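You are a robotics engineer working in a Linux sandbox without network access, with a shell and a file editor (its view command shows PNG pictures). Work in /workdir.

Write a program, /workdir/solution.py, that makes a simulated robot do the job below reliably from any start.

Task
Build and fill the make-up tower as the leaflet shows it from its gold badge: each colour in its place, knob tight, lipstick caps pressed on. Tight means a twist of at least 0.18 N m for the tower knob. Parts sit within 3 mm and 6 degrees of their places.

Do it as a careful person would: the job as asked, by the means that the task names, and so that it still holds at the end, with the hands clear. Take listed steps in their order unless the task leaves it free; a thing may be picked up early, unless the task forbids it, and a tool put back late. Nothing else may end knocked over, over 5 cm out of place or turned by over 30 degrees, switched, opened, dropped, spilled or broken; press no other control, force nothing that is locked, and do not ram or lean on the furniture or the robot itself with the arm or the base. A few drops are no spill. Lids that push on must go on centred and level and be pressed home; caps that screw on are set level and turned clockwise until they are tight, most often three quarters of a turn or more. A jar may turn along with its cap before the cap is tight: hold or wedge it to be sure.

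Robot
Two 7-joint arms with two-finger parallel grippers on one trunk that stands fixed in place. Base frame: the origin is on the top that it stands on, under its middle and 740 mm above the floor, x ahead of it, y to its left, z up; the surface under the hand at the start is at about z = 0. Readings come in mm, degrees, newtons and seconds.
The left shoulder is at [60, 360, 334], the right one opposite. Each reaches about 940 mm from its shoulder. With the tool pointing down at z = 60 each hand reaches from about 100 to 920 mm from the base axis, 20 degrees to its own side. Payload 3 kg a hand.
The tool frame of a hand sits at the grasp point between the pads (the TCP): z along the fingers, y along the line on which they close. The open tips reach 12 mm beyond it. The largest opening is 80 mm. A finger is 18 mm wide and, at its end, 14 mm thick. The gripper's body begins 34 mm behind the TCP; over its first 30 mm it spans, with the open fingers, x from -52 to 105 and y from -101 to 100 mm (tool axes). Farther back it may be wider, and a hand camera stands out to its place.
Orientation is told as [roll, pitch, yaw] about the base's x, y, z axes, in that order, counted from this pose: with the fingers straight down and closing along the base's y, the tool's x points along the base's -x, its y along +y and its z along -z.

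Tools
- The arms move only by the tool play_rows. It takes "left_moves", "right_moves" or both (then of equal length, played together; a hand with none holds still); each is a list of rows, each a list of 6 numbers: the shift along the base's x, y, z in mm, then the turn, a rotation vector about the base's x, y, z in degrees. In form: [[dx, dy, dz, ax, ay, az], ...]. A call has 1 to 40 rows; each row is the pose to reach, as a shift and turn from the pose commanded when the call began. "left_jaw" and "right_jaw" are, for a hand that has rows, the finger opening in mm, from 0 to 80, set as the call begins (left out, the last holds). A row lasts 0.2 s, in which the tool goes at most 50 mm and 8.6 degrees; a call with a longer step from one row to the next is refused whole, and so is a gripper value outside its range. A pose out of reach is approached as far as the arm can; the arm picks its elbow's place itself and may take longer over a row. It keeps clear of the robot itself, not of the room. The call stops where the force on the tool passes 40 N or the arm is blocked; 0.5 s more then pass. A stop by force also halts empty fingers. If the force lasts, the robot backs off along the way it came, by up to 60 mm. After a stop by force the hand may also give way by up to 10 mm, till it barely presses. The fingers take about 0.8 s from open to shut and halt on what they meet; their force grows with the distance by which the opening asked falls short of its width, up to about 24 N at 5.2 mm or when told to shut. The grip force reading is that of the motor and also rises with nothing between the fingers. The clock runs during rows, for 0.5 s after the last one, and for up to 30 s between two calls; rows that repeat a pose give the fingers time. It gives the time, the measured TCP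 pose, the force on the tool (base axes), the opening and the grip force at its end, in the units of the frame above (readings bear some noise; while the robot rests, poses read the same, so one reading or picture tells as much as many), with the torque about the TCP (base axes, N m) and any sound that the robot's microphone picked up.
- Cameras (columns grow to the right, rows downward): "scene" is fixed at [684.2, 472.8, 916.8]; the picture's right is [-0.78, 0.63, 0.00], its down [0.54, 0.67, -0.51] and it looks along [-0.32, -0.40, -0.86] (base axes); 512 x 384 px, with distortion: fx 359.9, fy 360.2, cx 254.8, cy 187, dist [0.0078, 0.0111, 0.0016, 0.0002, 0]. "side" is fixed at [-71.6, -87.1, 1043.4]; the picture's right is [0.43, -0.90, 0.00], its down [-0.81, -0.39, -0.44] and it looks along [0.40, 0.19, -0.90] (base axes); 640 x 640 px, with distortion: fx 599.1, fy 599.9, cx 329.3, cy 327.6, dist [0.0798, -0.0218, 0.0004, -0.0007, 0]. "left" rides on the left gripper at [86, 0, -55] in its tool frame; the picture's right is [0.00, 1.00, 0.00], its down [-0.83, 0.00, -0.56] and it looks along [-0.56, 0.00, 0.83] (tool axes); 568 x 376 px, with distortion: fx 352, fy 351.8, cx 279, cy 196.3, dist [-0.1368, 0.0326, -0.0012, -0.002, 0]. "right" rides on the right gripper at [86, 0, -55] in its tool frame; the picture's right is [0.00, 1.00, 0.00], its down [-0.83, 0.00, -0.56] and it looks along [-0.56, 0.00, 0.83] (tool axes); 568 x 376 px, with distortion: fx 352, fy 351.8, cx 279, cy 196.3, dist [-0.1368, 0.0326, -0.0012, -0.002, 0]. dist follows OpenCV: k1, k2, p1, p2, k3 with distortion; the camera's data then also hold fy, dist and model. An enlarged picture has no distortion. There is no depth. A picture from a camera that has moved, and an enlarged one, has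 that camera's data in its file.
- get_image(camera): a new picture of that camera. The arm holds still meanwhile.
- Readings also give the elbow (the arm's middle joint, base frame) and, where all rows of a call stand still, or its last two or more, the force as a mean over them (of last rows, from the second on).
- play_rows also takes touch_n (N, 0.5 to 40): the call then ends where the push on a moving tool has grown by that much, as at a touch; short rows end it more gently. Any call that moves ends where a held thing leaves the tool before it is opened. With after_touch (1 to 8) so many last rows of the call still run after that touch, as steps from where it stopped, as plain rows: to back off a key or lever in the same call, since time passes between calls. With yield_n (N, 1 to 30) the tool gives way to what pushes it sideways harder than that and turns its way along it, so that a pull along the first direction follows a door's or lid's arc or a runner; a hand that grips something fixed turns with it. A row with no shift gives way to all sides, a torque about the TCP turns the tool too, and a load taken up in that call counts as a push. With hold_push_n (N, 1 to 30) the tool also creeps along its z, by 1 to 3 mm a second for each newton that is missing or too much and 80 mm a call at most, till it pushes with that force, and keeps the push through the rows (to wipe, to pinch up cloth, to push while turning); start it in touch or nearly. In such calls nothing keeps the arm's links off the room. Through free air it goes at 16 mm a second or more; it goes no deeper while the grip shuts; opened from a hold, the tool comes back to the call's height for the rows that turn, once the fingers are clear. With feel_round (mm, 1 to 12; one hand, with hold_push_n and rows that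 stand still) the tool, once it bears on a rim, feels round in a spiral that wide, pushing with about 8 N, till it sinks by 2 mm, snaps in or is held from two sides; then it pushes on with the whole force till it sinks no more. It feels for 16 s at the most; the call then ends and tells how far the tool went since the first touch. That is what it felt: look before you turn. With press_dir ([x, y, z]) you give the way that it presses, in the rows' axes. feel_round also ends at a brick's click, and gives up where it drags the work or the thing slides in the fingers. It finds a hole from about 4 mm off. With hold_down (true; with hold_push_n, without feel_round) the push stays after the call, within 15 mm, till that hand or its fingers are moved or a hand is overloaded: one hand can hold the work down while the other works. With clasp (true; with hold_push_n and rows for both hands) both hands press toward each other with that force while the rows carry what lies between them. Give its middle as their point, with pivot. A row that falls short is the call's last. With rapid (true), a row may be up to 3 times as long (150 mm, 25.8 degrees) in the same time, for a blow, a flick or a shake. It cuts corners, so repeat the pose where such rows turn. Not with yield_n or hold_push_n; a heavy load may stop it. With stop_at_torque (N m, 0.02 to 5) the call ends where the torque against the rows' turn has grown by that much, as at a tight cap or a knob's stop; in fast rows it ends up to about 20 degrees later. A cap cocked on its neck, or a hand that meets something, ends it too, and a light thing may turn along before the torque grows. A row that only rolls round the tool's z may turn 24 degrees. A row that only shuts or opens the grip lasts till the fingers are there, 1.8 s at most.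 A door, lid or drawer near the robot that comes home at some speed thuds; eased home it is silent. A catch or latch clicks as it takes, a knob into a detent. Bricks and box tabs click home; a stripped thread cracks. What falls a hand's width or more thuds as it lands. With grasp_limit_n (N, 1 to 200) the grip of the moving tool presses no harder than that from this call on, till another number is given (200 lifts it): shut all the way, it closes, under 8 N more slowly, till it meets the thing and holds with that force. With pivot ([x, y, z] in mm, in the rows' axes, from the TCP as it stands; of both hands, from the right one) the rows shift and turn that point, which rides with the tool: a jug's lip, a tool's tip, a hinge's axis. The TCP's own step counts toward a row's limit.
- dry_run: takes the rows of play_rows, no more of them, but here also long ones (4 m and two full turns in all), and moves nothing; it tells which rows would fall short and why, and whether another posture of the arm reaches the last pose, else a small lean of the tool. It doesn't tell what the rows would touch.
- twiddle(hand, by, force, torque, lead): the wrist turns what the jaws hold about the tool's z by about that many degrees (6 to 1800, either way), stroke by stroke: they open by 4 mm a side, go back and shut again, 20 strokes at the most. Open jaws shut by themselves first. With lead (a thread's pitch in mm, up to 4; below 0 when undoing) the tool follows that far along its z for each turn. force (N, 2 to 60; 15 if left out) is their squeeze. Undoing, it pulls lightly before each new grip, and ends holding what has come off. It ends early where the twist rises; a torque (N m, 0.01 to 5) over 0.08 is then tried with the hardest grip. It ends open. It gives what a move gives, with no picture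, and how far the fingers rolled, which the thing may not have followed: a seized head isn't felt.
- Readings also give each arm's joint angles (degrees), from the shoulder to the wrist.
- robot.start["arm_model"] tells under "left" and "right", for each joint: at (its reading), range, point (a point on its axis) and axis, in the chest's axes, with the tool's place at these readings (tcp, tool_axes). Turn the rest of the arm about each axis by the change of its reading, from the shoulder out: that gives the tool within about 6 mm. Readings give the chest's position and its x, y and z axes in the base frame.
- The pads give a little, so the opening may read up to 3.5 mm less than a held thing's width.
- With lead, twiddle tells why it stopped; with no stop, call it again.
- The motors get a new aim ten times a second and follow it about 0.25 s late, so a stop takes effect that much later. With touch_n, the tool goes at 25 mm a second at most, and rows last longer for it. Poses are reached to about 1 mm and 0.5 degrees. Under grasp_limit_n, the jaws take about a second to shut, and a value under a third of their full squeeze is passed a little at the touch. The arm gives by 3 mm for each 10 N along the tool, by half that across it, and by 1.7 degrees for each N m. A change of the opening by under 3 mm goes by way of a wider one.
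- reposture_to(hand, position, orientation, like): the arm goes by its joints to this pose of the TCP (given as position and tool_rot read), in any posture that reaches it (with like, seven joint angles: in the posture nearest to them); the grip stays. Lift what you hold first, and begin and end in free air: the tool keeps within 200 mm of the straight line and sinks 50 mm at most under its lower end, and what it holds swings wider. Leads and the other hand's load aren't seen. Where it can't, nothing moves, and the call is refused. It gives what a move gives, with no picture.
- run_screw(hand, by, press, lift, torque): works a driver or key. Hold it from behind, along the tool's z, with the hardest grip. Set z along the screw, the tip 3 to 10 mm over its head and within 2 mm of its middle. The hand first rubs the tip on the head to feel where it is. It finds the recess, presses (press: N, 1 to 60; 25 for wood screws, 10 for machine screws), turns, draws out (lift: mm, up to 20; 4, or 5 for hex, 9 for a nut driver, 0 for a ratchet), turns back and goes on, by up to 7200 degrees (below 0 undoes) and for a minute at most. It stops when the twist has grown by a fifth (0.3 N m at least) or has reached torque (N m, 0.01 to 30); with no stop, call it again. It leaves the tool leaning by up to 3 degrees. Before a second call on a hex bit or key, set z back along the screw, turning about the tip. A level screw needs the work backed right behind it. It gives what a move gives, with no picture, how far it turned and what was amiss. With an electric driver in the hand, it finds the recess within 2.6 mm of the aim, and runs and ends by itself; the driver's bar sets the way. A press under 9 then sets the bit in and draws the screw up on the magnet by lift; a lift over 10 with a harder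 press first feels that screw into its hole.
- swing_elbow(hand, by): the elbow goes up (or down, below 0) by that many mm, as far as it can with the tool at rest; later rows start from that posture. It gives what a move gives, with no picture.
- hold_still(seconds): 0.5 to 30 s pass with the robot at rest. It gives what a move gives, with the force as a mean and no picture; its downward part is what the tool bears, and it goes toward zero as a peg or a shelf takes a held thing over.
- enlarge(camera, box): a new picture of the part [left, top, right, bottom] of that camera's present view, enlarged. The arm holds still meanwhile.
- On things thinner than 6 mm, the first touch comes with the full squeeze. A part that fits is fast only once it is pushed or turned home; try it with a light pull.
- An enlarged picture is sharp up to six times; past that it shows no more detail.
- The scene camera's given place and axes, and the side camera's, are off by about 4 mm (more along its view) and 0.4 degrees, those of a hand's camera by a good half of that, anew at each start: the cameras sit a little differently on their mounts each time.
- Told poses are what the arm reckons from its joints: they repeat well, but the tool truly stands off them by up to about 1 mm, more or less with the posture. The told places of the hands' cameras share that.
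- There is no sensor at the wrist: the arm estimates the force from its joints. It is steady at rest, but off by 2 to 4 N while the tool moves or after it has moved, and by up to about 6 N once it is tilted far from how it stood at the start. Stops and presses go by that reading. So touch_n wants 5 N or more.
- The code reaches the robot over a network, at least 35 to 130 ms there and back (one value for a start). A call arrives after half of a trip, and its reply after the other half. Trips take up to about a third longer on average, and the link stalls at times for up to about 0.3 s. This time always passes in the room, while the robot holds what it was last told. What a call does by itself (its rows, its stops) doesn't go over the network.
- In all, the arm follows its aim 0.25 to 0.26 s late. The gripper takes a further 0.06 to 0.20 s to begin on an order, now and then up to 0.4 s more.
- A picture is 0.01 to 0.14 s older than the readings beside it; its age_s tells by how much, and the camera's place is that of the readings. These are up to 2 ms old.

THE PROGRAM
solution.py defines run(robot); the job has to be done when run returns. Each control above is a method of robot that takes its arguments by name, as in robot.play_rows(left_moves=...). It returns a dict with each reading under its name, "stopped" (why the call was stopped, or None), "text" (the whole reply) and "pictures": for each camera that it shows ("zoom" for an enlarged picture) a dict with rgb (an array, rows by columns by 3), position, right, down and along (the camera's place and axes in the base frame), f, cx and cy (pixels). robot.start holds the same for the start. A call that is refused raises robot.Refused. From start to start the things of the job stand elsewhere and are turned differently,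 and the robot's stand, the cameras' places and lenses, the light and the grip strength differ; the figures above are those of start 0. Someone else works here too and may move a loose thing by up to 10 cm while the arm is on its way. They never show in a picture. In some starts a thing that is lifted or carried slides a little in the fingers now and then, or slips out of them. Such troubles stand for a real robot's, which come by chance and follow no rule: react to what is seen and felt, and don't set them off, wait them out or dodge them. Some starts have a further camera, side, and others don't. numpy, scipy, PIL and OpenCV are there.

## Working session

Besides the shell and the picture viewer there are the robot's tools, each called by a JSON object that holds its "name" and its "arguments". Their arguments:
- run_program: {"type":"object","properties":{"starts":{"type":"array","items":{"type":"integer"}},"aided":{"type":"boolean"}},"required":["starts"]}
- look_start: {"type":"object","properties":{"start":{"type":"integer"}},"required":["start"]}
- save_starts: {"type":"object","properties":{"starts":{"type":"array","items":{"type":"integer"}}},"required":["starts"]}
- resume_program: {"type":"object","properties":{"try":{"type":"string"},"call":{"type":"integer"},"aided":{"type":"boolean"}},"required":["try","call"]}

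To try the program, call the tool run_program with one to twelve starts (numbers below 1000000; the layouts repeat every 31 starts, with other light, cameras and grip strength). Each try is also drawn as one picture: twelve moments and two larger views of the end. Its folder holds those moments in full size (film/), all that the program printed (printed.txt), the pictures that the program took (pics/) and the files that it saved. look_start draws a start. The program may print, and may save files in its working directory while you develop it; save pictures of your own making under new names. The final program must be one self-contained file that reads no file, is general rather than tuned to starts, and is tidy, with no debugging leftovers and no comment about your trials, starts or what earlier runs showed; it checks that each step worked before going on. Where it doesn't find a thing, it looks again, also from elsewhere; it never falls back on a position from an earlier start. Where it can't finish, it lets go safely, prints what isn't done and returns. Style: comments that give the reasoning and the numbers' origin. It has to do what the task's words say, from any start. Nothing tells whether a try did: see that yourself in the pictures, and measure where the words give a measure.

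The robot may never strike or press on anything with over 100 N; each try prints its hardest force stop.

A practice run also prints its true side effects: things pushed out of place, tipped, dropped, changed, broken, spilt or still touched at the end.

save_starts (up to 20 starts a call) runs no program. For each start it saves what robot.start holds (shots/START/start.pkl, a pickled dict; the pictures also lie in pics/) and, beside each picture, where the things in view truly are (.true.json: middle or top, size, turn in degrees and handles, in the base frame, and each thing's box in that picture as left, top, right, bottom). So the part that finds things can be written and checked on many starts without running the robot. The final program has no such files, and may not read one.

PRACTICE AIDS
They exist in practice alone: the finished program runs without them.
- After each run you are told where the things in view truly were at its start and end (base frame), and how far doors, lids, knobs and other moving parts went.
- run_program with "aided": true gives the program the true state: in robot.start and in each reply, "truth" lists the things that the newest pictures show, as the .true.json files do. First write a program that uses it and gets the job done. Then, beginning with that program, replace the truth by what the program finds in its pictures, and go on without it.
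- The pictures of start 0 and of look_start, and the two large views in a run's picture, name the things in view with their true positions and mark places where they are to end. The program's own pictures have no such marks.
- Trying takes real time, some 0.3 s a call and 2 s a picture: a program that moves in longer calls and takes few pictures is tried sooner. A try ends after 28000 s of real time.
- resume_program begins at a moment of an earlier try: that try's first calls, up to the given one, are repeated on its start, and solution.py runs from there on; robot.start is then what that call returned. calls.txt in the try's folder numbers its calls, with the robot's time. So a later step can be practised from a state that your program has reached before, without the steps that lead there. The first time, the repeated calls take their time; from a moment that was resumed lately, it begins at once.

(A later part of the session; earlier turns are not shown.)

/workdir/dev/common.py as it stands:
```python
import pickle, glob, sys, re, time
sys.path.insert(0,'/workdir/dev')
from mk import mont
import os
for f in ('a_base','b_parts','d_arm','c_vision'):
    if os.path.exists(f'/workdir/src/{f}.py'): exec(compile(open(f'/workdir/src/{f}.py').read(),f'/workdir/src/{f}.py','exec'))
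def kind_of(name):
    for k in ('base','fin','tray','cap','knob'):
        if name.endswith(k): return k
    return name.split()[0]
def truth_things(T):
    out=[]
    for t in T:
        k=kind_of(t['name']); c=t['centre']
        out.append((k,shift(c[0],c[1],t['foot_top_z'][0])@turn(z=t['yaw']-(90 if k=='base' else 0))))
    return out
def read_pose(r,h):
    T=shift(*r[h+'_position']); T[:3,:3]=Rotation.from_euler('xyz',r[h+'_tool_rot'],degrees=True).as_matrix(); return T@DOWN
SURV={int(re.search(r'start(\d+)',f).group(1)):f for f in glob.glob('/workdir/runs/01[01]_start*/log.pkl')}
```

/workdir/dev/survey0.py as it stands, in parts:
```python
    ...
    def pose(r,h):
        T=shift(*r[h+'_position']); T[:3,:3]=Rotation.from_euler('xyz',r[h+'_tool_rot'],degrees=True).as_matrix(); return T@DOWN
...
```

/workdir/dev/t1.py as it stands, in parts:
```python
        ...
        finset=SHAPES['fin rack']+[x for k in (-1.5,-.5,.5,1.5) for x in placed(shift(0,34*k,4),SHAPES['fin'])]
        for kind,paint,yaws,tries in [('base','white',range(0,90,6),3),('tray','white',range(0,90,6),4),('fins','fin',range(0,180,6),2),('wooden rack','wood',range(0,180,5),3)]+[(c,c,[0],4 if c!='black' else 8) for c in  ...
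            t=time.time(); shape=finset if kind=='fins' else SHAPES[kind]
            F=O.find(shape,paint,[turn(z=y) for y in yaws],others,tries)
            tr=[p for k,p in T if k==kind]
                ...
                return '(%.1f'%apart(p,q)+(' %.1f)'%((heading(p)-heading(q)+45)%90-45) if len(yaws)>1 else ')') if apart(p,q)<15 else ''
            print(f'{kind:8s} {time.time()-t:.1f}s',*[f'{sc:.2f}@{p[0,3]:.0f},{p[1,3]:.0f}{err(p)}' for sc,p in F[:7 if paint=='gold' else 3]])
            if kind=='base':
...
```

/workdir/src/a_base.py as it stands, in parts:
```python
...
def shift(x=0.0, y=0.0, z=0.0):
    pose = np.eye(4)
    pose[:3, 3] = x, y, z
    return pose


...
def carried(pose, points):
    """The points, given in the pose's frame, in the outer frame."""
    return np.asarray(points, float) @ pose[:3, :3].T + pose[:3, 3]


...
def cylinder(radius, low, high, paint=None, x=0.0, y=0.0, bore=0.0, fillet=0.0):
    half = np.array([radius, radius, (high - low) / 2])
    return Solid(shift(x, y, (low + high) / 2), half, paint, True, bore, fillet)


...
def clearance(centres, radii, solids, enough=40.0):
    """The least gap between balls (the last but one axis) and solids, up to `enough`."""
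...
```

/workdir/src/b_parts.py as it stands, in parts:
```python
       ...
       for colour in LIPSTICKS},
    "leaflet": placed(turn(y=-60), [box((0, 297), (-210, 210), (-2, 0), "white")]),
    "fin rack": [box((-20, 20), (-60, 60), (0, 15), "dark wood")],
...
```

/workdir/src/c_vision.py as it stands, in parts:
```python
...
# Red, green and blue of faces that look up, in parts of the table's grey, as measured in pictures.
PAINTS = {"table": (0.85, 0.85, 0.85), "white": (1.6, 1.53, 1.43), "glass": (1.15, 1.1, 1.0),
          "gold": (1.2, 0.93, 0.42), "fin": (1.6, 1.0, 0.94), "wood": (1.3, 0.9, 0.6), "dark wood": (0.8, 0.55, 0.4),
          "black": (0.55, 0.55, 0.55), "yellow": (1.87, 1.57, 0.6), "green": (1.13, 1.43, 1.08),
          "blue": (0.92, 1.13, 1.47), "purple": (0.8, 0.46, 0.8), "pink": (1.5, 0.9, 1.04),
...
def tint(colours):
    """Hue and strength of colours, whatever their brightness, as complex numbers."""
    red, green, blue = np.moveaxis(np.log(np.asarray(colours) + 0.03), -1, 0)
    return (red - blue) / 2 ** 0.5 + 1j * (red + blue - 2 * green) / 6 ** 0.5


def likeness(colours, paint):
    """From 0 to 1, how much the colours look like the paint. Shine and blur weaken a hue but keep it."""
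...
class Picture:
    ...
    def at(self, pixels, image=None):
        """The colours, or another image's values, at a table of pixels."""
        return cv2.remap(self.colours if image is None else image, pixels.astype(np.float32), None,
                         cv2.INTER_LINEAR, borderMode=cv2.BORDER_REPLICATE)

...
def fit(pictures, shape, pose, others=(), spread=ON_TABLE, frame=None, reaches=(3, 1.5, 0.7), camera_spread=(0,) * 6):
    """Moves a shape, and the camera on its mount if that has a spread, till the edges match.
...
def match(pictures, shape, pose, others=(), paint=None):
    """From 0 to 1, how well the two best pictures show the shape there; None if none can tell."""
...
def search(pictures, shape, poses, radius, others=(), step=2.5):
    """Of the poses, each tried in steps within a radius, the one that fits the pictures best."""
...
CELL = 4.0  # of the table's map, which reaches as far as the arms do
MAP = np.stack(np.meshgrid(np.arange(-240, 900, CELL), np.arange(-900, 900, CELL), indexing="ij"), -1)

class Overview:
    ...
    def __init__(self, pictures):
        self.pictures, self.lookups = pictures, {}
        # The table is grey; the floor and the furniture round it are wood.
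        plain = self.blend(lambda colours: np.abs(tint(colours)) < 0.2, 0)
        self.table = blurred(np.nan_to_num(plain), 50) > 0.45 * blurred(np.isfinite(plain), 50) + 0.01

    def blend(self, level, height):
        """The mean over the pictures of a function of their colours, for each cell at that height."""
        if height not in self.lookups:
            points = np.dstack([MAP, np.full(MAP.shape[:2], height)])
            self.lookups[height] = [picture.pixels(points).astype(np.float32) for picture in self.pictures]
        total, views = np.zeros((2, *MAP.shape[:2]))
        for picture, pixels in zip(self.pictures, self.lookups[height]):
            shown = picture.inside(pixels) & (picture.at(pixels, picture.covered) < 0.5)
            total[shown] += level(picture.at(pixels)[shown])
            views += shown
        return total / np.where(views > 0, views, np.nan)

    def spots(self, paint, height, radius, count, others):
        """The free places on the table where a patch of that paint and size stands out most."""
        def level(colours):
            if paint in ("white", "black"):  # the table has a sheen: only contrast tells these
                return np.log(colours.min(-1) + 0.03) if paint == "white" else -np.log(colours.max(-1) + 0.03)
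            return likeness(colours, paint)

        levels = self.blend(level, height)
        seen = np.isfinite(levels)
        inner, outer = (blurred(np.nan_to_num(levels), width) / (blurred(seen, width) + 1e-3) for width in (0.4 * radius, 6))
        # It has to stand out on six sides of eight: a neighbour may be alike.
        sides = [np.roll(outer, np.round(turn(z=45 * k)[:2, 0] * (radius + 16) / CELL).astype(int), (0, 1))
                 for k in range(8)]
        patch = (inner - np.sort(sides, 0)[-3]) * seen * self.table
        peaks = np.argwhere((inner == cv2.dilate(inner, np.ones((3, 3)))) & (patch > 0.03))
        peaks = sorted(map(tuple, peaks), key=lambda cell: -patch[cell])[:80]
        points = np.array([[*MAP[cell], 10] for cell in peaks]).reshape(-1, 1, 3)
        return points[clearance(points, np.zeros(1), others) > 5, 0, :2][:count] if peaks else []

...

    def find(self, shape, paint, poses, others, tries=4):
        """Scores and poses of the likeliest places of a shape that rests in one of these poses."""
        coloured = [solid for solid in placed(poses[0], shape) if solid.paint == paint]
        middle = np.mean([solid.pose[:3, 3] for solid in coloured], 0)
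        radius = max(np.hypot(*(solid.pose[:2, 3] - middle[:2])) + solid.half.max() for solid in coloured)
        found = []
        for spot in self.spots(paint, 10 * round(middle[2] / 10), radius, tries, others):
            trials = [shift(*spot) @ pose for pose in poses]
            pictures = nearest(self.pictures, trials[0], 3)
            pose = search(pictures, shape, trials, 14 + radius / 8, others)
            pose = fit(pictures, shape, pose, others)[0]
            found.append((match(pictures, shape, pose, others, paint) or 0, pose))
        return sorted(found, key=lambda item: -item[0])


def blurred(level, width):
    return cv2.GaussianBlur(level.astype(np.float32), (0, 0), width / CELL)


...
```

View /workdir/dev/m.png

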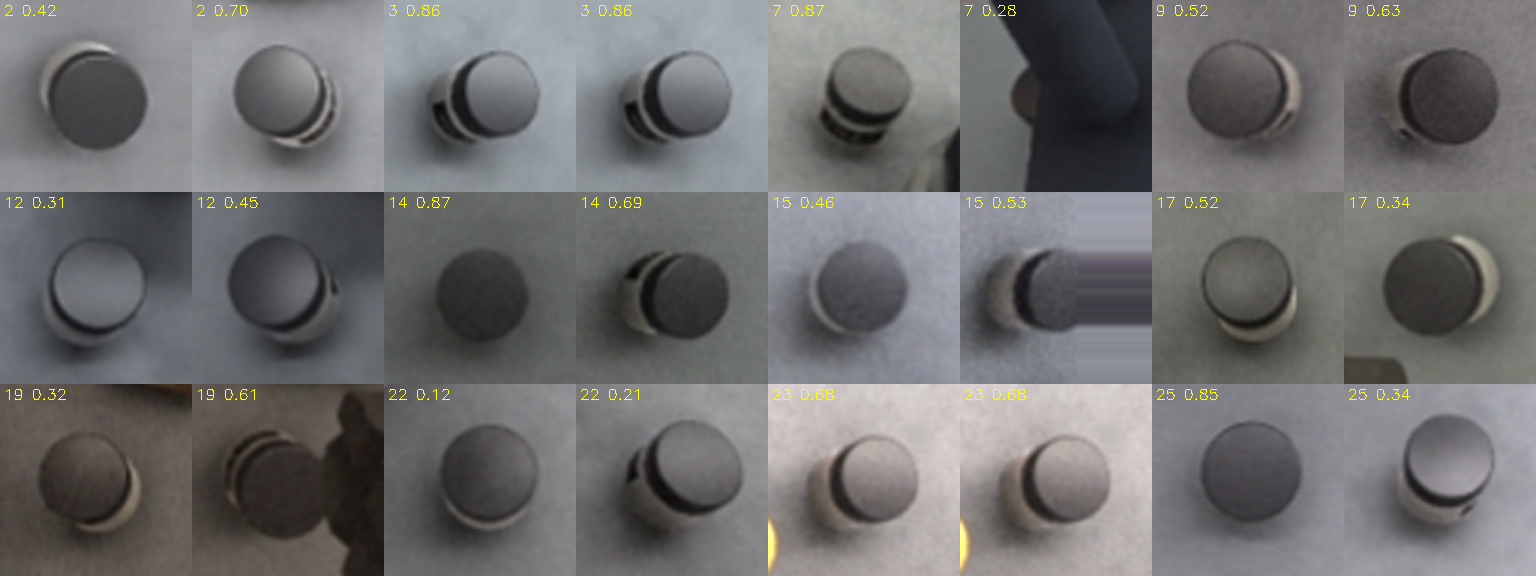

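```bash
cd /workdir; python3 - <<'E'
s=open('src/c_vision.py').read()
s=s.replace('''        """The mean over the pictures of a function of their colours, for each cell at that height."""''','''        """The mean over the pictures of an image made from their colours, for each cell at that height."""''')
s=s.replace("total[shown] += level(picture.at(pixels)[shown])","total += shown * picture.at(pixels, level(picture.colours).astype(np.float32))")
i=s.index("        def level(colours):"); j=s.index("        # It has to stand out on six")
s=s[:i]+'''        def level(colours):
            bright = np.log(colours.min(-1) + 0.03)
            if paint == "black":  # a black lid may shine like the table, but its rim is always dark
                return 8 * np.clip(cv2.GaussianBlur(bright, (0, 0), 2) - bright - 0.02, 0, 0.1) * likeness(colours, paint)
            return bright if paint == "white" else likeness(colours, paint)

        levels = self.blend(level, height)
        seen = np.isfinite(levels)
        disc = cv2.getStructuringElement(cv2.MORPH_ELLIPSE, (2 * int(radius / CELL) + 1,) * 2)
        disc = disc / disc.sum()
        outer, share = blurred(np.nan_to_num(levels), 5), blurred(seen, 5)
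        inner = cv2.filter2D(outer, -1, disc) / (cv2.filter2D(share, -1, disc) + 1e-3)
        outer /= share + 1e-3
'''+s[j:]
s=s.replace("(patch > 0.03)","(patch > 0.015)")
s=s.replace('"glass": (1.15, 1.1, 1.0)','"shine": (0.8, 0.8, 0.8)').replace('"black": (0.55, 0.55, 0.55)','"black": (0.5, 0.5, 0.5)')
s=s.replace('''            found.append((match(pictures, shape, pose, others, paint) or 0, pose))
''','''            if clearance(carried(pose, [[*middle[:2], 10]]), np.zeros(1), others) > min(radius, 19) - 8:
                found.append((match(pictures, shape, pose, others, paint) or 0, pose))
''')
s=s.replace("radius = max(np.hypot(*(solid.pose[:2, 3] - middle[:2])) + solid.half.max() for solid in coloured)","radius = max((np.abs(solid.pose[:2, 3] - middle[:2]) + np.abs(solid.pose[:2, :3]) @ solid.half).max()\n                     for solid in coloured)")
open('src/c_vision.py','w').write(s)
s=open('src/b_parts.py').read()
s=s.replace('"glass"','"white"')
s=s.replace('''    "leaflet"''','''    "black": [cylinder(19, 0, 21, "white"), cylinder(19.4, 21, 32.5, "black", bore=18), cylinder(18, 21, 33, "shine")],
    "leaflet"''')
open('src/b_parts.py','w').write(s)
E
python3 dev/t1.py '[2,7,23,22,12]'
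```

```text
== start 2 leaflet [560. -48.] 1 [-1.1  1.7  0.  -0.  -1.2 -0.2] 0.95 0.5
base     4.9s 0.33@243,39(0.4 -0.1) 0.04@-258,538 0.02@-13,155
tray     1.6s 0.55@442,57(0.6 0.1) 0.09@-243,568 0.06@-233,-584
fins     2.7s 0.54@204,196(0.1 -0.1) 0.54@204,196(0.1 -0.1)
wooden rack 2.6s 0.60@211,-240 -0.00@281,-60
purple   0.3s 0.21@366,-38(0.6)
pink     0.3s 0.44@123,-227(0.3) 0.44@123,-227(0.4) 0.14@469,-44
orange   0.4s 0.41@223,-94(0.1) 0.10@499,-288 0.07@469,-45
red      0.2s 0.45@470,-46(0.6)
blue     0.3s 0.82@326,300(0.1) 0.00@-189,51 0.00@-133,-26
green    0.2s 0.76@237,352(0.8)
yellow   0.3s 0.91@34,207(1.7) 0.09@332,-207 0.06@324,-356
black    0.2s 0.13@-250,-698 0.13@-254,769 0.11@-255,-569
cap      0.3s 0.71@499,-288(0.5) 0.65@334,-350 0.64@285,-226(0.5) 0.53@121,-95 0.36@341,-201 0.07@-129,-221 0.00@-120,-372
knob     0.4s 0.45@338,-201 0.24@501,-287 0.14@287,-224 0.14@118,-94 0.14@332,-350 0.04@-130,-225
== start 7 leaflet [ 512. -164.] -1 [ 0.7 -0.8  0.   0.   0.7 -0.1] 0.94 0.4
base     3.5s 0.55@250,-199(0.8 0.0) 0.04@-240,539 0.00@-118,-520
tray     1.7s 0.54@429,-148(0.1 -0.4) 0.11@-250,560 0.08@-178,-526
fins     2.8s 0.49@291,8(6.1 -0.6) 0.47@290,11(9.2 -0.4)
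wooden rack 2.3s 0.47@161,-440 0.01@437,-293 0.00@376,-366
purple   0.3s 0.29@244,-342(1.2) 0.24@244,-339(1.5)
pink     0.3s 0.21@467,-447(2.1) 0.15@161,-69 0.15@161,-69
orange   0.2s 0.35@347,-456(2.4) 0.12@161,-69 0.09@312,-640
red      0.3s 0.42@161,-69(0.4) 0.42@161,-68(0.5) 0.00@185,-27
blue     0.2s 0.72@24,-197(0.8) 0.00@-209,121 0.00@-138,-26
green    0.2s 0.81@58,131(0.5)
yellow   0.3s 0.94@412,119(0.5) 0.11@319,-646 0.08@371,-305
black    0.3s 0.23@-60,-63(10.7) 0.17@-219,-467 0.13@-243,685
cap      0.3s 0.74@312,-639 0.72@456,-331(0.3) 0.72@222,-417(0.5) 0.69@122,-144 0.41@376,-312 0.09@604,455 0.04@707,497
knob     0.4s 0.55@378,-310 0.36@458,-329 0.29@223,-419 0.25@309,-640 0.22@118,-143 0.03@608,457 0.00@696,496
== start 23 leaflet [588. 116.] -8 [-1.   5.9  0.  -0.   0.1 -0.5] 0.91 0.5
base     3.4s 0.41@366,206(2.4 0.5) 0.05@-253,545 0.00@-100,-500
tray     1.1s 0.61@568,460(1.7 0.3) 0.10@-229,549 0.08@-257,-575
fins     2.5s 0.64@336,416(1.0 0.3) 0.63@336,416(0.9 0.3)
wooden rack 1.7s 0.58@261,-40 0.05@504,-470
purple   0.3s 0.30@153,265(0.2)
pink     0.4s 0.36@193,286(0.7) 0.07@80,-20 0.06@81,-20
orange   0.4s 0.38@514,58(1.3) 0.06@80,-20 -0.00@-51,634
red      0.3s 0.17@79,-20(3.1) 0.17@79,-20(3.2) 0.16@77,-20(1.8)
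blue     0.2s 0.85@122,484(1.4)
green    0.2s 0.78@222,387(0.1)
yellow   0.3s 0.87@375,570(1.2) 0.16@433,36 0.07@135,65
black    0.4s 0.19@350,628(13.8) 0.16@-255,-704 0.15@-252,807
cap      0.3s 0.67@423,34(0.4) 0.67@426,-115 0.61@111,-88(0.6) 0.56@204,240 0.30@149,76 0.03@-69,-97 0.00@-64,657
knob     0.4s 0.43@140,76 0.28@426,36 0.17@109,-86 0.14@206,241 0.14@425,-118 0.01@-106,-109 0.00@-66,663
== start 22 leaflet [612.  -4.] 1 [-0.1 -2.6  0.  -0.   0.8  0.3] 0.93 0.4
base     4.3s 0.20@384,-9(2.7 -11.2) 0.05@-264,560 0.05@-258,-543
tray     2.6s 0.60@521,322(1.4 0.1) 0.13@-242,580 0.11@-240,-576
fins     3.2s 0.57@346,190(3.0 -0.3) 0.51@345,198(4.7 -0.2)
wooden rack 2.7s 0.88@259,-240 0.01@346,153
purple   0.4s 0.33@384,-227(1.4) 0.33@383,-227(1.0)
pink     0.4s 0.37@214,-41(0.6) 0.37@214,-41(0.6) 0.20@408,-286
orange   0.3s 0.41@541,-13(2.1) 0.13@359,-453 0.11@409,-286
red      0.3s 0.38@409,-288(1.1) 0.35@408,-287(1.9) 0.00@541,-28
blue     0.2s 0.74@457,426(1.6) 0.00@-82,-52
green    0.2s 0.77@375,312(0.8)
yellow   0.4s 0.91@509,158(1.2) 0.14@367,-447 0.08@483,-250
black    0.5s 0.17@168,433 0.14@-248,751 0.14@-224,680
cap      0.5s 0.68@359,-453(0.4) 0.67@545,-64 0.67@152,72(1.1) 0.65@137,-120 0.41@475,-256 0.10@-248,513 0.00@-79,-542
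knob     0.6s 0.48@476,-253 0.26@362,-454 0.18@547,-63 0.17@134,-119 0.15@154,73
== start 12 leaflet [ 600. -312.] 2 [-1.  -0.   0.  -0.  -4.4  0.2] 0.93 0.6
base     6.7s 0.37@323,-223(2.2 0.3) 0.04@514,2 0.04@-258,550
tray     2.5s 0.59@523,37(0.8 0.2) 0.08@-260,568 0.00@13,509
fins     3.4s 0.43@308,-55(4.2 0.3) 0.43@307,-55(5.1 0.2)
wooden rack 2.0s 0.89@260,-440 0.39@-90,-536 0.01@426,-370
purple   0.3s 0.39@115,-508(0.7) 0.39@115,-508(0.8)
pink     0.2s 0.36@322,-455(0.7) 0.20@336,-358
orange   0.3s 0.49@441,-368(1.0) 0.18@618,484 0.09@679,458
red      0.2s 0.48@338,-360(1.0) 0.00@443,-354
blue     0.3s 0.82@176,-39(0.3) 0.00@-112,-49
green    0.2s 0.78@437,172(0.3)
yellow   0.3s 0.94@300,190(1.2) 0.10@356,-651 0.10@182,-205
black    0.5s 0.25@-226,-483 0.17@-256,711 0.13@-206,-649
cap      0.4s 0.74@367,-644 0.71@451,-580(1.2) 0.67@486,-401(0.6) 0.63@444,-207 0.42@192,-200 0.19@681,461 0.14@626,488
knob     0.4s 0.56@189,-199 0.25@453,-581 0.23@369,-645 0.19@484,-403 0.18@446,-205 0.04@704,501
```

```bash
cd /workdir; python3 - <<'E'
s=open('src/c_vision.py').read()
s=s.replace('''        plain = self.blend(lambda colours: np.abs(tint(colours)) < 0.2, 0)
        self.table = blurred(np.nan_to_num(plain), 50) > 0.45 * blurred(np.isfinite(plain), 50) + 0.01
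''','''        plain = self.blend(lambda colours: np.abs(tint(colours)) < 0.2, 0)
        cells = cv2.findNonZero((blurred(np.nan_to_num(plain), 15) > 0.8).astype(np.uint8))
        self.table = np.zeros(MAP.shape[:2], np.uint8)
        if cells is not None:
            cv2.fillConvexPoly(self.table, cv2.convexHull(cells), 1)
''')
s=s.replace("np.arange(-240, 900, CELL)","np.arange(-180, 900, CELL)")
s=s.replace("It has to stand out on six sides of eight: a neighbour may be alike.","It has to stand out on seven sides of eight: a neighbour may be alike, but a line isn't a patch.").replace("np.sort(sides, 0)[-3]","np.sort(sides, 0)[-2]")
s=s.replace('''            pose = search(pictures, shape, trials, 14 + radius / 8, others)
            pose = fit(pictures, shape, pose, others)[0]
''','''            pose = search(pictures, shape, trials[::2], 16 + radius / 8, others)
            pose = fit(pictures, shape, pose, others)[0]
            if len(poses) > 1 and (match(pictures, shape, pose, others) or 0) > 0.1:
                pose = search(pictures, shape, [shift(*pose[:2, 3]) @ rest for rest in poses], 5, others)
                pose = fit(pictures, shape, pose, others)[0]
''')
s=s.replace('''others, paint) or 0, pose))
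''','''others, paint) or 0, pose))
                if found[-1][0] > enough:
                    break
''').replace("others, tries=4):","others, tries=4, enough=1.0):")
s=s.replace('"shine": (0.8, 0.8, 0.8)','"shine": (0.75, 0.75, 0.75)')
open('src/c_vision.py','w').write(s)
s=open('src/b_parts.py').read()
s=s.replace('''cylinder(19.4, 21, 32.5, "black", bore=18), cylinder(18, 21, 33, "shine")],''','''cylinder(19.6, 21, 32.9, "black", fillet=1.5),
              cylinder(19.6, 32.9, 33, "shine", fillet=1.5)],''')
open('src/b_parts.py','w').write(s)
s=open('dev/t1.py').read()
s=s.replace("others,tries)","others,tries,.3 if len(yaws)>1 else 1)").replace("else 8)","else 12)").replace("range(0,90,6)","range(0,90,4)").replace("range(0,180,6)","range(0,180,4)")
s=s.replace("F[:7 if paint=='gold' else 3]","F[:6 if paint=='gold' else 2]").replace("print(f'{kind:8s} {time.time()-t:.1f}s',","print(f'|{kind} {time.time()-t:.0f}s',").replace(" else 2]])"," else 2]],end='\\n' if kind in('wooden rack','red','black','knob') else ' ')")
open('dev/t1.py','w').write(s)
E
(python3 dev/t1.py '[2,7,23,22,12,3]' > /tmp/a.txt &  python3 dev/t1.py '[9,14,15,17,19,25]' > /tmp/b.txt; wait); cat /tmp/a.txt /tmp/b.txt
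```

```text
== start 2 leaflet [560. -48.] 1 [-1.1  1.7  0.  -0.  -1.2 -0.2] 0.95 0.5
|base 5s 0.33@243,39(0.3 -0.1) |tray 2s 0.55@442,57(0.6 0.1) |fins 2s 0.54@204,196(0.1 -0.1) |wooden rack 1s 0.60@211,-240 0.14@-165,-338
|purple 0s 0.21@366,-38(0.6) |pink 0s 0.44@123,-227(0.3) 0.44@123,-227(0.4) |orange 0s 0.41@223,-94(0.1) 0.10@499,-288 |red 0s 0.45@470,-46(0.6)
|blue 0s 0.82@326,300(0.1) 0.00@-129,-26 |green 0s 0.76@237,352(0.8) |yellow 0s 0.91@34,207(1.7) 0.09@332,-207 |black 1s 0.37@328,196(0.6) 0.10@-80,-68
|cap 0s 0.71@499,-288(0.5) 0.65@334,-350 0.64@285,-226(0.5) 0.53@121,-95 0.36@341,-201 0.18@83,737 |knob 1s 0.45@338,-201 0.24@501,-287 0.14@287,-224 0.14@118,-94 0.14@332,-350 0.13@84,740
== start 7 leaflet [ 512. -164.] -1 [ 0.7 -0.8  0.   0.   0.7 -0.1] 0.94 0.6
|base 6s 0.55@250,-199(0.8 0.0) |tray 2s 0.54@429,-148(0.1 -0.4) |fins 2s 0.00@164,499 0.00@161,-83 |wooden rack 1s 0.48@161,-440
|purple 0s 0.29@244,-342(0.6) 0.29@244,-342(1.2) |pink 0s 0.21@467,-447(2.1) 0.15@161,-69 |orange 0s 0.35@347,-456(2.4) 0.12@161,-69 |red 0s 0.42@161,-69(0.4) 0.42@161,-68(0.5)
|blue 0s 0.72@24,-197(0.8) 0.00@-138,-26 |green 0s 0.81@58,131(0.5) |yellow 0s 0.94@412,119(0.5) 0.09@301,-644 |black 1s 0.47@-60,-68(11.5) 0.09@94,140
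|cap 1s 0.74@312,-639 0.72@456,-331(0.3) 0.72@222,-417(0.5) 0.69@122,-144 0.41@376,-312 0.12@-177,-131 |knob 1s 0.55@378,-310 0.36@458,-329 0.29@223,-419 0.25@309,-640 0.22@118,-143 0.03@143,524
== start 23 leaflet [588. 116.] -8 [-1.   5.9  0.  -0.   0.1 -0.5] 0.91 0.6
|base 6s 0.44@366,206(2.5 -0.1) 0.05@-175,-754 |tray 1s 0.61@568,460(1.7 0.3) 0.09@-179,534 |fins 3s 0.02@73,-52 0.01@176,261 |wooden rack 1s 0.58@261,-40
|purple 0s 0.30@153,265(0.2) 0.00@-173,-58 |pink 0s 0.36@193,286(0.7) 0.06@300,462 |orange 0s 0.38@514,58(1.3) 0.09@288,430 |red 0s 0.09@280,415 0.06@322,405
|blue 0s 0.85@122,484(1.4) 0.00@-172,43 |green 0s 0.78@222,387(0.1) |yellow 0s 0.87@375,570(1.2) 0.16@433,36 |black 1s 0.31@349,628(12.8) 0.28@-194,720
|cap 1s 0.67@423,34(0.4) 0.67@426,-115 0.56@204,240 0.30@149,76 0.03@-69,-97 0.02@296,446 |knob 1s 0.43@140,76 0.28@426,36 0.14@206,241 0.14@425,-118 0.03@-59,-467 0.02@369,375
== start 22 leaflet [612.  -4.] 1 [-0.1 -2.6  0.  -0.   0.8  0.3] 0.93 0.6
|base 7s 0.21@384,-9(3.0 -13.8) 0.00@-116,-511 |tray 2s 0.60@521,322(1.4 0.1) 0.07@-189,503 |fins 2s 0.53@346,194(0.7 -0.3) |wooden rack 1s 0.88@259,-240
|purple 0s 0.33@384,-227(1.4) 0.33@383,-227(1.0) |pink 0s 0.37@214,-41(0.6) 0.37@214,-41(0.6) |orange 0s 0.41@541,-13(2.1) 0.13@359,-453 |red 0s 0.38@409,-288(1.1) 0.35@408,-287(1.9)
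|blue 0s 0.74@457,426(1.6) 0.00@-176,-56 |green 0s 0.77@375,312(0.8) |yellow 0s 0.91@509,158(1.2) 0.14@367,-447 |black 1s 0.26@169,434 0.09@373,274
|cap 0s 0.68@359,-453(0.4) 0.67@545,-64 0.67@152,72(1.1) 0.65@137,-120 0.41@475,-256 0.00@-79,-539 |knob 1s 0.48@476,-253 0.26@362,-454 0.18@547,-63 0.17@134,-119 0.15@154,73
== start 12 leaflet [ 600. -312.] 2 [-1.  -0.   0.  -0.  -4.4  0.2] 0.93 0.6
|base 5s 0.37@323,-223(2.2 0.2) |tray 2s 0.59@523,37(0.8 0.2) |fins 2s 0.35@305,-59(10.1 0.3) |wooden rack 1s 0.89@260,-440
|purple 0s 0.39@115,-508(0.8) 0.39@116,-508(0.9) |pink 0s 0.36@322,-455(0.7) 0.20@336,-358 |orange 0s 0.49@441,-368(1.0) 0.09@366,-645 |red 0s 0.48@338,-360(1.0) 0.00@443,-354
|blue 0s 0.82@176,-39(0.3) 0.00@-189,-49 |green 0s 0.78@437,172(0.3) |yellow 0s 0.94@300,190(1.2) 0.10@356,-651 |black 1s 0.20@-201,-717 0.12@-73,-681
|cap 0s 0.74@367,-644 0.71@451,-580(1.2) 0.67@486,-401(0.6) 0.63@444,-207 0.42@192,-200 0.05@-78,-608 |knob 0s 0.56@189,-199 0.25@453,-581 0.23@369,-645 0.19@484,-403 0.18@446,-205 0.02@-80,-626
== start 3 leaflet [580.  84.] 1 [-0.9 -3.7  0.   0.  -1.1 -0.5] 0.95 0.5
|base 5s 0.46@251,233(2.9 -0.3) 0.04@-196,-722 |tray 2s 0.68@572,371(0.1 -0.4) 0.00@-124,-484 |fins 2s 0.67@296,393(0.4 0.2) |wooden rack 1s 0.58@260,-40 0.25@-201,-239
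|purple 0s 0.26@413,-12(0.4) 0.00@-172,55 |pink 0s 0.28@494,51(0.5) 0.18@456,133 |orange 0s 0.48@466,-83(0.7) 0.14@521,-44 |red 0s 0.48@458,131(0.2)
|blue 0s 0.79@500,495(0.4) 0.00@-178,-47 |green 0s 0.85@158,470(0.6) |yellow 0s 0.93@382,493(0.8) 0.08@138,109 |black 1s 0.32@354,659(9.9) 0.04@-10,-502
|cap 0s 0.79@521,-44(0.7) 0.68@138,-1(0.7) 0.62@149,105 0.51@293,107 0.46@384,-163 0.03@397,-458 |knob 1s 0.56@386,-165 0.18@524,-44 0.16@142,-2 0.15@147,103 0.11@292,110 0.04@-63,-475
== start 9 leaflet [ 596. -216.] 2 [ 1.7  0.2  0.   0.  -2.8  0.3] 0.96 0.5
|base 7s 0.22@380,-187(1.2 -34.1) 0.02@-187,-514 |tray 2s 0.60@158,-137(0.6 0.2) |fins 2s 0.60@341,2(0.4 0.2) |wooden rack 1s 0.90@260,-440
|purple 0s 0.28@161,-459(1.3) 0.12@164,-453(5.9) |pink 0s 0.23@561,-373(3.2) 0.20@563,-377(0.8) |orange 0s 0.34@422,-409(1.0) 0.13@413,-490 |red 0s 0.36@229,-263(0.8)
|blue 0s 0.77@328,224(2.5) 0.00@-177,37 |green 0s 0.82@143,94(0.3) |yellow 0s 0.94@421,104(0.5) 0.17@424,-489 |black 1s 0.49@219,298(1.9) 0.08@326,186
|cap 1s 0.68@539,-444 0.65@532,-254(0.6) 0.51@413,-490 0.47@376,-408(1.1) 0.44@328,-561 0.05@-79,-610 |knob 1s 0.43@329,-564 0.23@534,-253 0.16@377,-410 0.16@415,-490 0.15@541,-443 0.00@574,-381
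== start 14 leaflet [ 600. -108.] 4 [ 1.5 -2.1  0.   0.  -5.7 -0.4] 0.79 0.5
|base 6s 0.37@400,18(4.1 0.1) |tray 2s 0.62@567,240(0.8 -0.1) |fins 2s 0.54@320,222(0.5 0.1) |wooden rack 1s 0.77@260,-240
|purple 0s 0.33@466,-189(0.5) 0.33@466,-189(0.5) |pink 0s 0.29@501,-133(0.7) 0.10@177,-265 |orange 0s 0.45@388,-174(1.0) 0.14@178,-267 |red 0s 0.36@179,-267(0.7)
|blue 0s 0.80@153,94(0.3) 0.00@-172,37 |green 0s 0.75@195,371(0.7) 0.00@-176,74 |yellow 0s 0.93@124,190(1.0) 0.10@279,-448 |black 1s 0.51@431,326(11.8) 0.11@152,164
|cap 0s 0.64@468,-381 0.64@438,-268(0.5) 0.62@212,-30 0.56@286,-108(0.6) 0.34@282,-439 0.00@-79,-539 |knob 1s 0.53@284,-441 0.25@471,-381 0.25@441,-268 0.19@288,-106 0.16@212,-27 0.05@-73,-543
== start 15 leaflet [564.  44.] 0 [-0.1  5.4  0.   0.  -2.4 -0.1] 0.94 0.5
|base 6s 0.20@300,149(1.1 9.9) 0.03@-189,-741 |tray 2s 0.62@478,264(0.4 0.3) |fins 2s 0.55@263,380(0.2 0.0) |wooden rack 0s 0.35@-164,-254
|purple 0s 0.19@150,161(0.6) 0.12@153,159(4.0) |pink 0s 0.24@342,-68(1.0) 0.17@345,-129 |orange 0s 0.40@140,-235(0.3) 0.13@462,-98 |red 0s 0.31@347,-131(1.0)
|blue 0s 0.78@479,451(0.6) 0.00@-189,-41 |green 0s 0.78@230,281(0.6) |yellow 0s 0.90@482,136(0.6) 0.13@55,160 |black 1s 0.18@77,-494 0.14@623,-514
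|cap 1s 0.73@462,-98 0.66@127,103(0.4) 0.63@481,8(0.4) 0.54@150,216 0.52@55,150 0.32@210,-17 |knob 1s 0.71@53,151 0.15@127,106 0.15@484,8 0.14@464,-96 0.13@150,214 0.05@-129,-10
== start 17 leaflet [ 624. -100.] 0 [-1.8 -0.6  0.   0.  -3.6 -0.6] 0.95 0.5
|base 6s 0.41@201,-90(1.5 0.3) |tray 2s 0.53@467,42(0.4 -0.3) |fins 3s 0.01@455,-232 0.01@316,604 |wooden rack 1s 0.91@260,-340
|purple 0s 0.41@154,-472(0.4) 0.38@154,-470(1.9) |pink 0s 0.28@348,-400(0.7) 0.07@301,100 |orange 0s 0.15@235,117 0.08@196,126 |red 0s 0.40@482,-250(0.8) 0.08@264,89
|blue 0s 0.76@329,213(1.2) 0.00@-174,40 |green 0s 0.82@104,126(0.5) |yellow 0s 0.92@408,174(0.4) 0.06@364,-274 |black 1s 0.29@-64,-712 0.24@297,279(12.8)
|cap 0s 0.71@349,-195(0.8) 0.66@365,-285 0.64@187,-300 0.39@479,-301 0.20@277,558 0.10@-79,-573 |knob 1s 0.71@481,-302 0.18@190,-301 0.16@363,-287 0.16@348,-192 0.05@275,556 0.05@-80,-589
== start 19 leaflet [592. 132.] -5 [ 0.9 -3.5  0.   0.  -2.7  0.8] 0.94 0.5
|base 5s 0.35@353,97(4.0 0.0) |tray 2s 0.60@399,382(0.8 0.0) 0.06@-196,504 |fins 2s 0.60@241,281(2.4 -0.6) |wooden rack 1s 0.74@261,-141 0.20@-201,-274
|purple 0s 0.32@468,11(0.4) 0.30@469,11(0.7) |pink 0s 0.36@145,-108(0.3) 0.35@145,-108(0.2) |orange 0s 0.38@537,-160(2.0) 0.12@503,164 |red 0s 0.38@364,-201(1.0) 0.00@178,759
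|blue 0s 0.80@143,457(0.2) 0.00@-115,-60 |green 0s 0.84@231,415(0.5) |yellow 0s 0.86@356,568(0.2) 0.10@204,144 |black 1s 0.13@534,-560 0.10@389,548
|cap 0s 0.72@225,-307(1.1) 0.70@433,-116 0.64@503,164(0.4) 0.53@220,142 0.47@368,-20 0.11@-79,-505 |knob 1s 0.70@222,144 0.25@368,-23 0.24@223,-304 0.22@505,161 0.19@435,-116 0.07@-80,-513
== start 25 leaflet [600. 116.] 0 [ 0.6  4.9  0.   0.   1.9 -1.2] 0.9 0.5
|base 5s 0.39@250,102(5.5 0.0) |tray 2s 0.50@502,255(3.2 0.4) |fins 2s 0.61@282,312(2.4 0.6) |wooden rack 1s 0.76@260,-141 0.19@-199,-274
|purple 0s 0.22@163,-104(0.9) 0.00@-168,65 |pink 0s 0.26@519,-155(0.4) 0.16@485,-19 |orange 0s 0.36@478,59(1.1) 0.26@584,762 |red 0s 0.47@485,-20(1.1)
|blue 0s 0.68@33,182(3.0) 0.00@-186,16 |green 0s 0.73@464,434(3.6) |yellow 0s 0.91@336,515(3.5) 0.09@333,-160 |black 1s 0.69@238,433(5.7) 0.04@-164,-432
|cap 0s 0.68@402,54 0.65@451,-123 0.55@102,-117(1.5) 0.47@137,-226(1.0) 0.38@343,-153 0.04@-175,-349 |knob 0s 0.52@341,-153 0.29@401,56 0.15@454,-124 0.14@102,-119 0.13@135,-224 0.03@-76,-513
```

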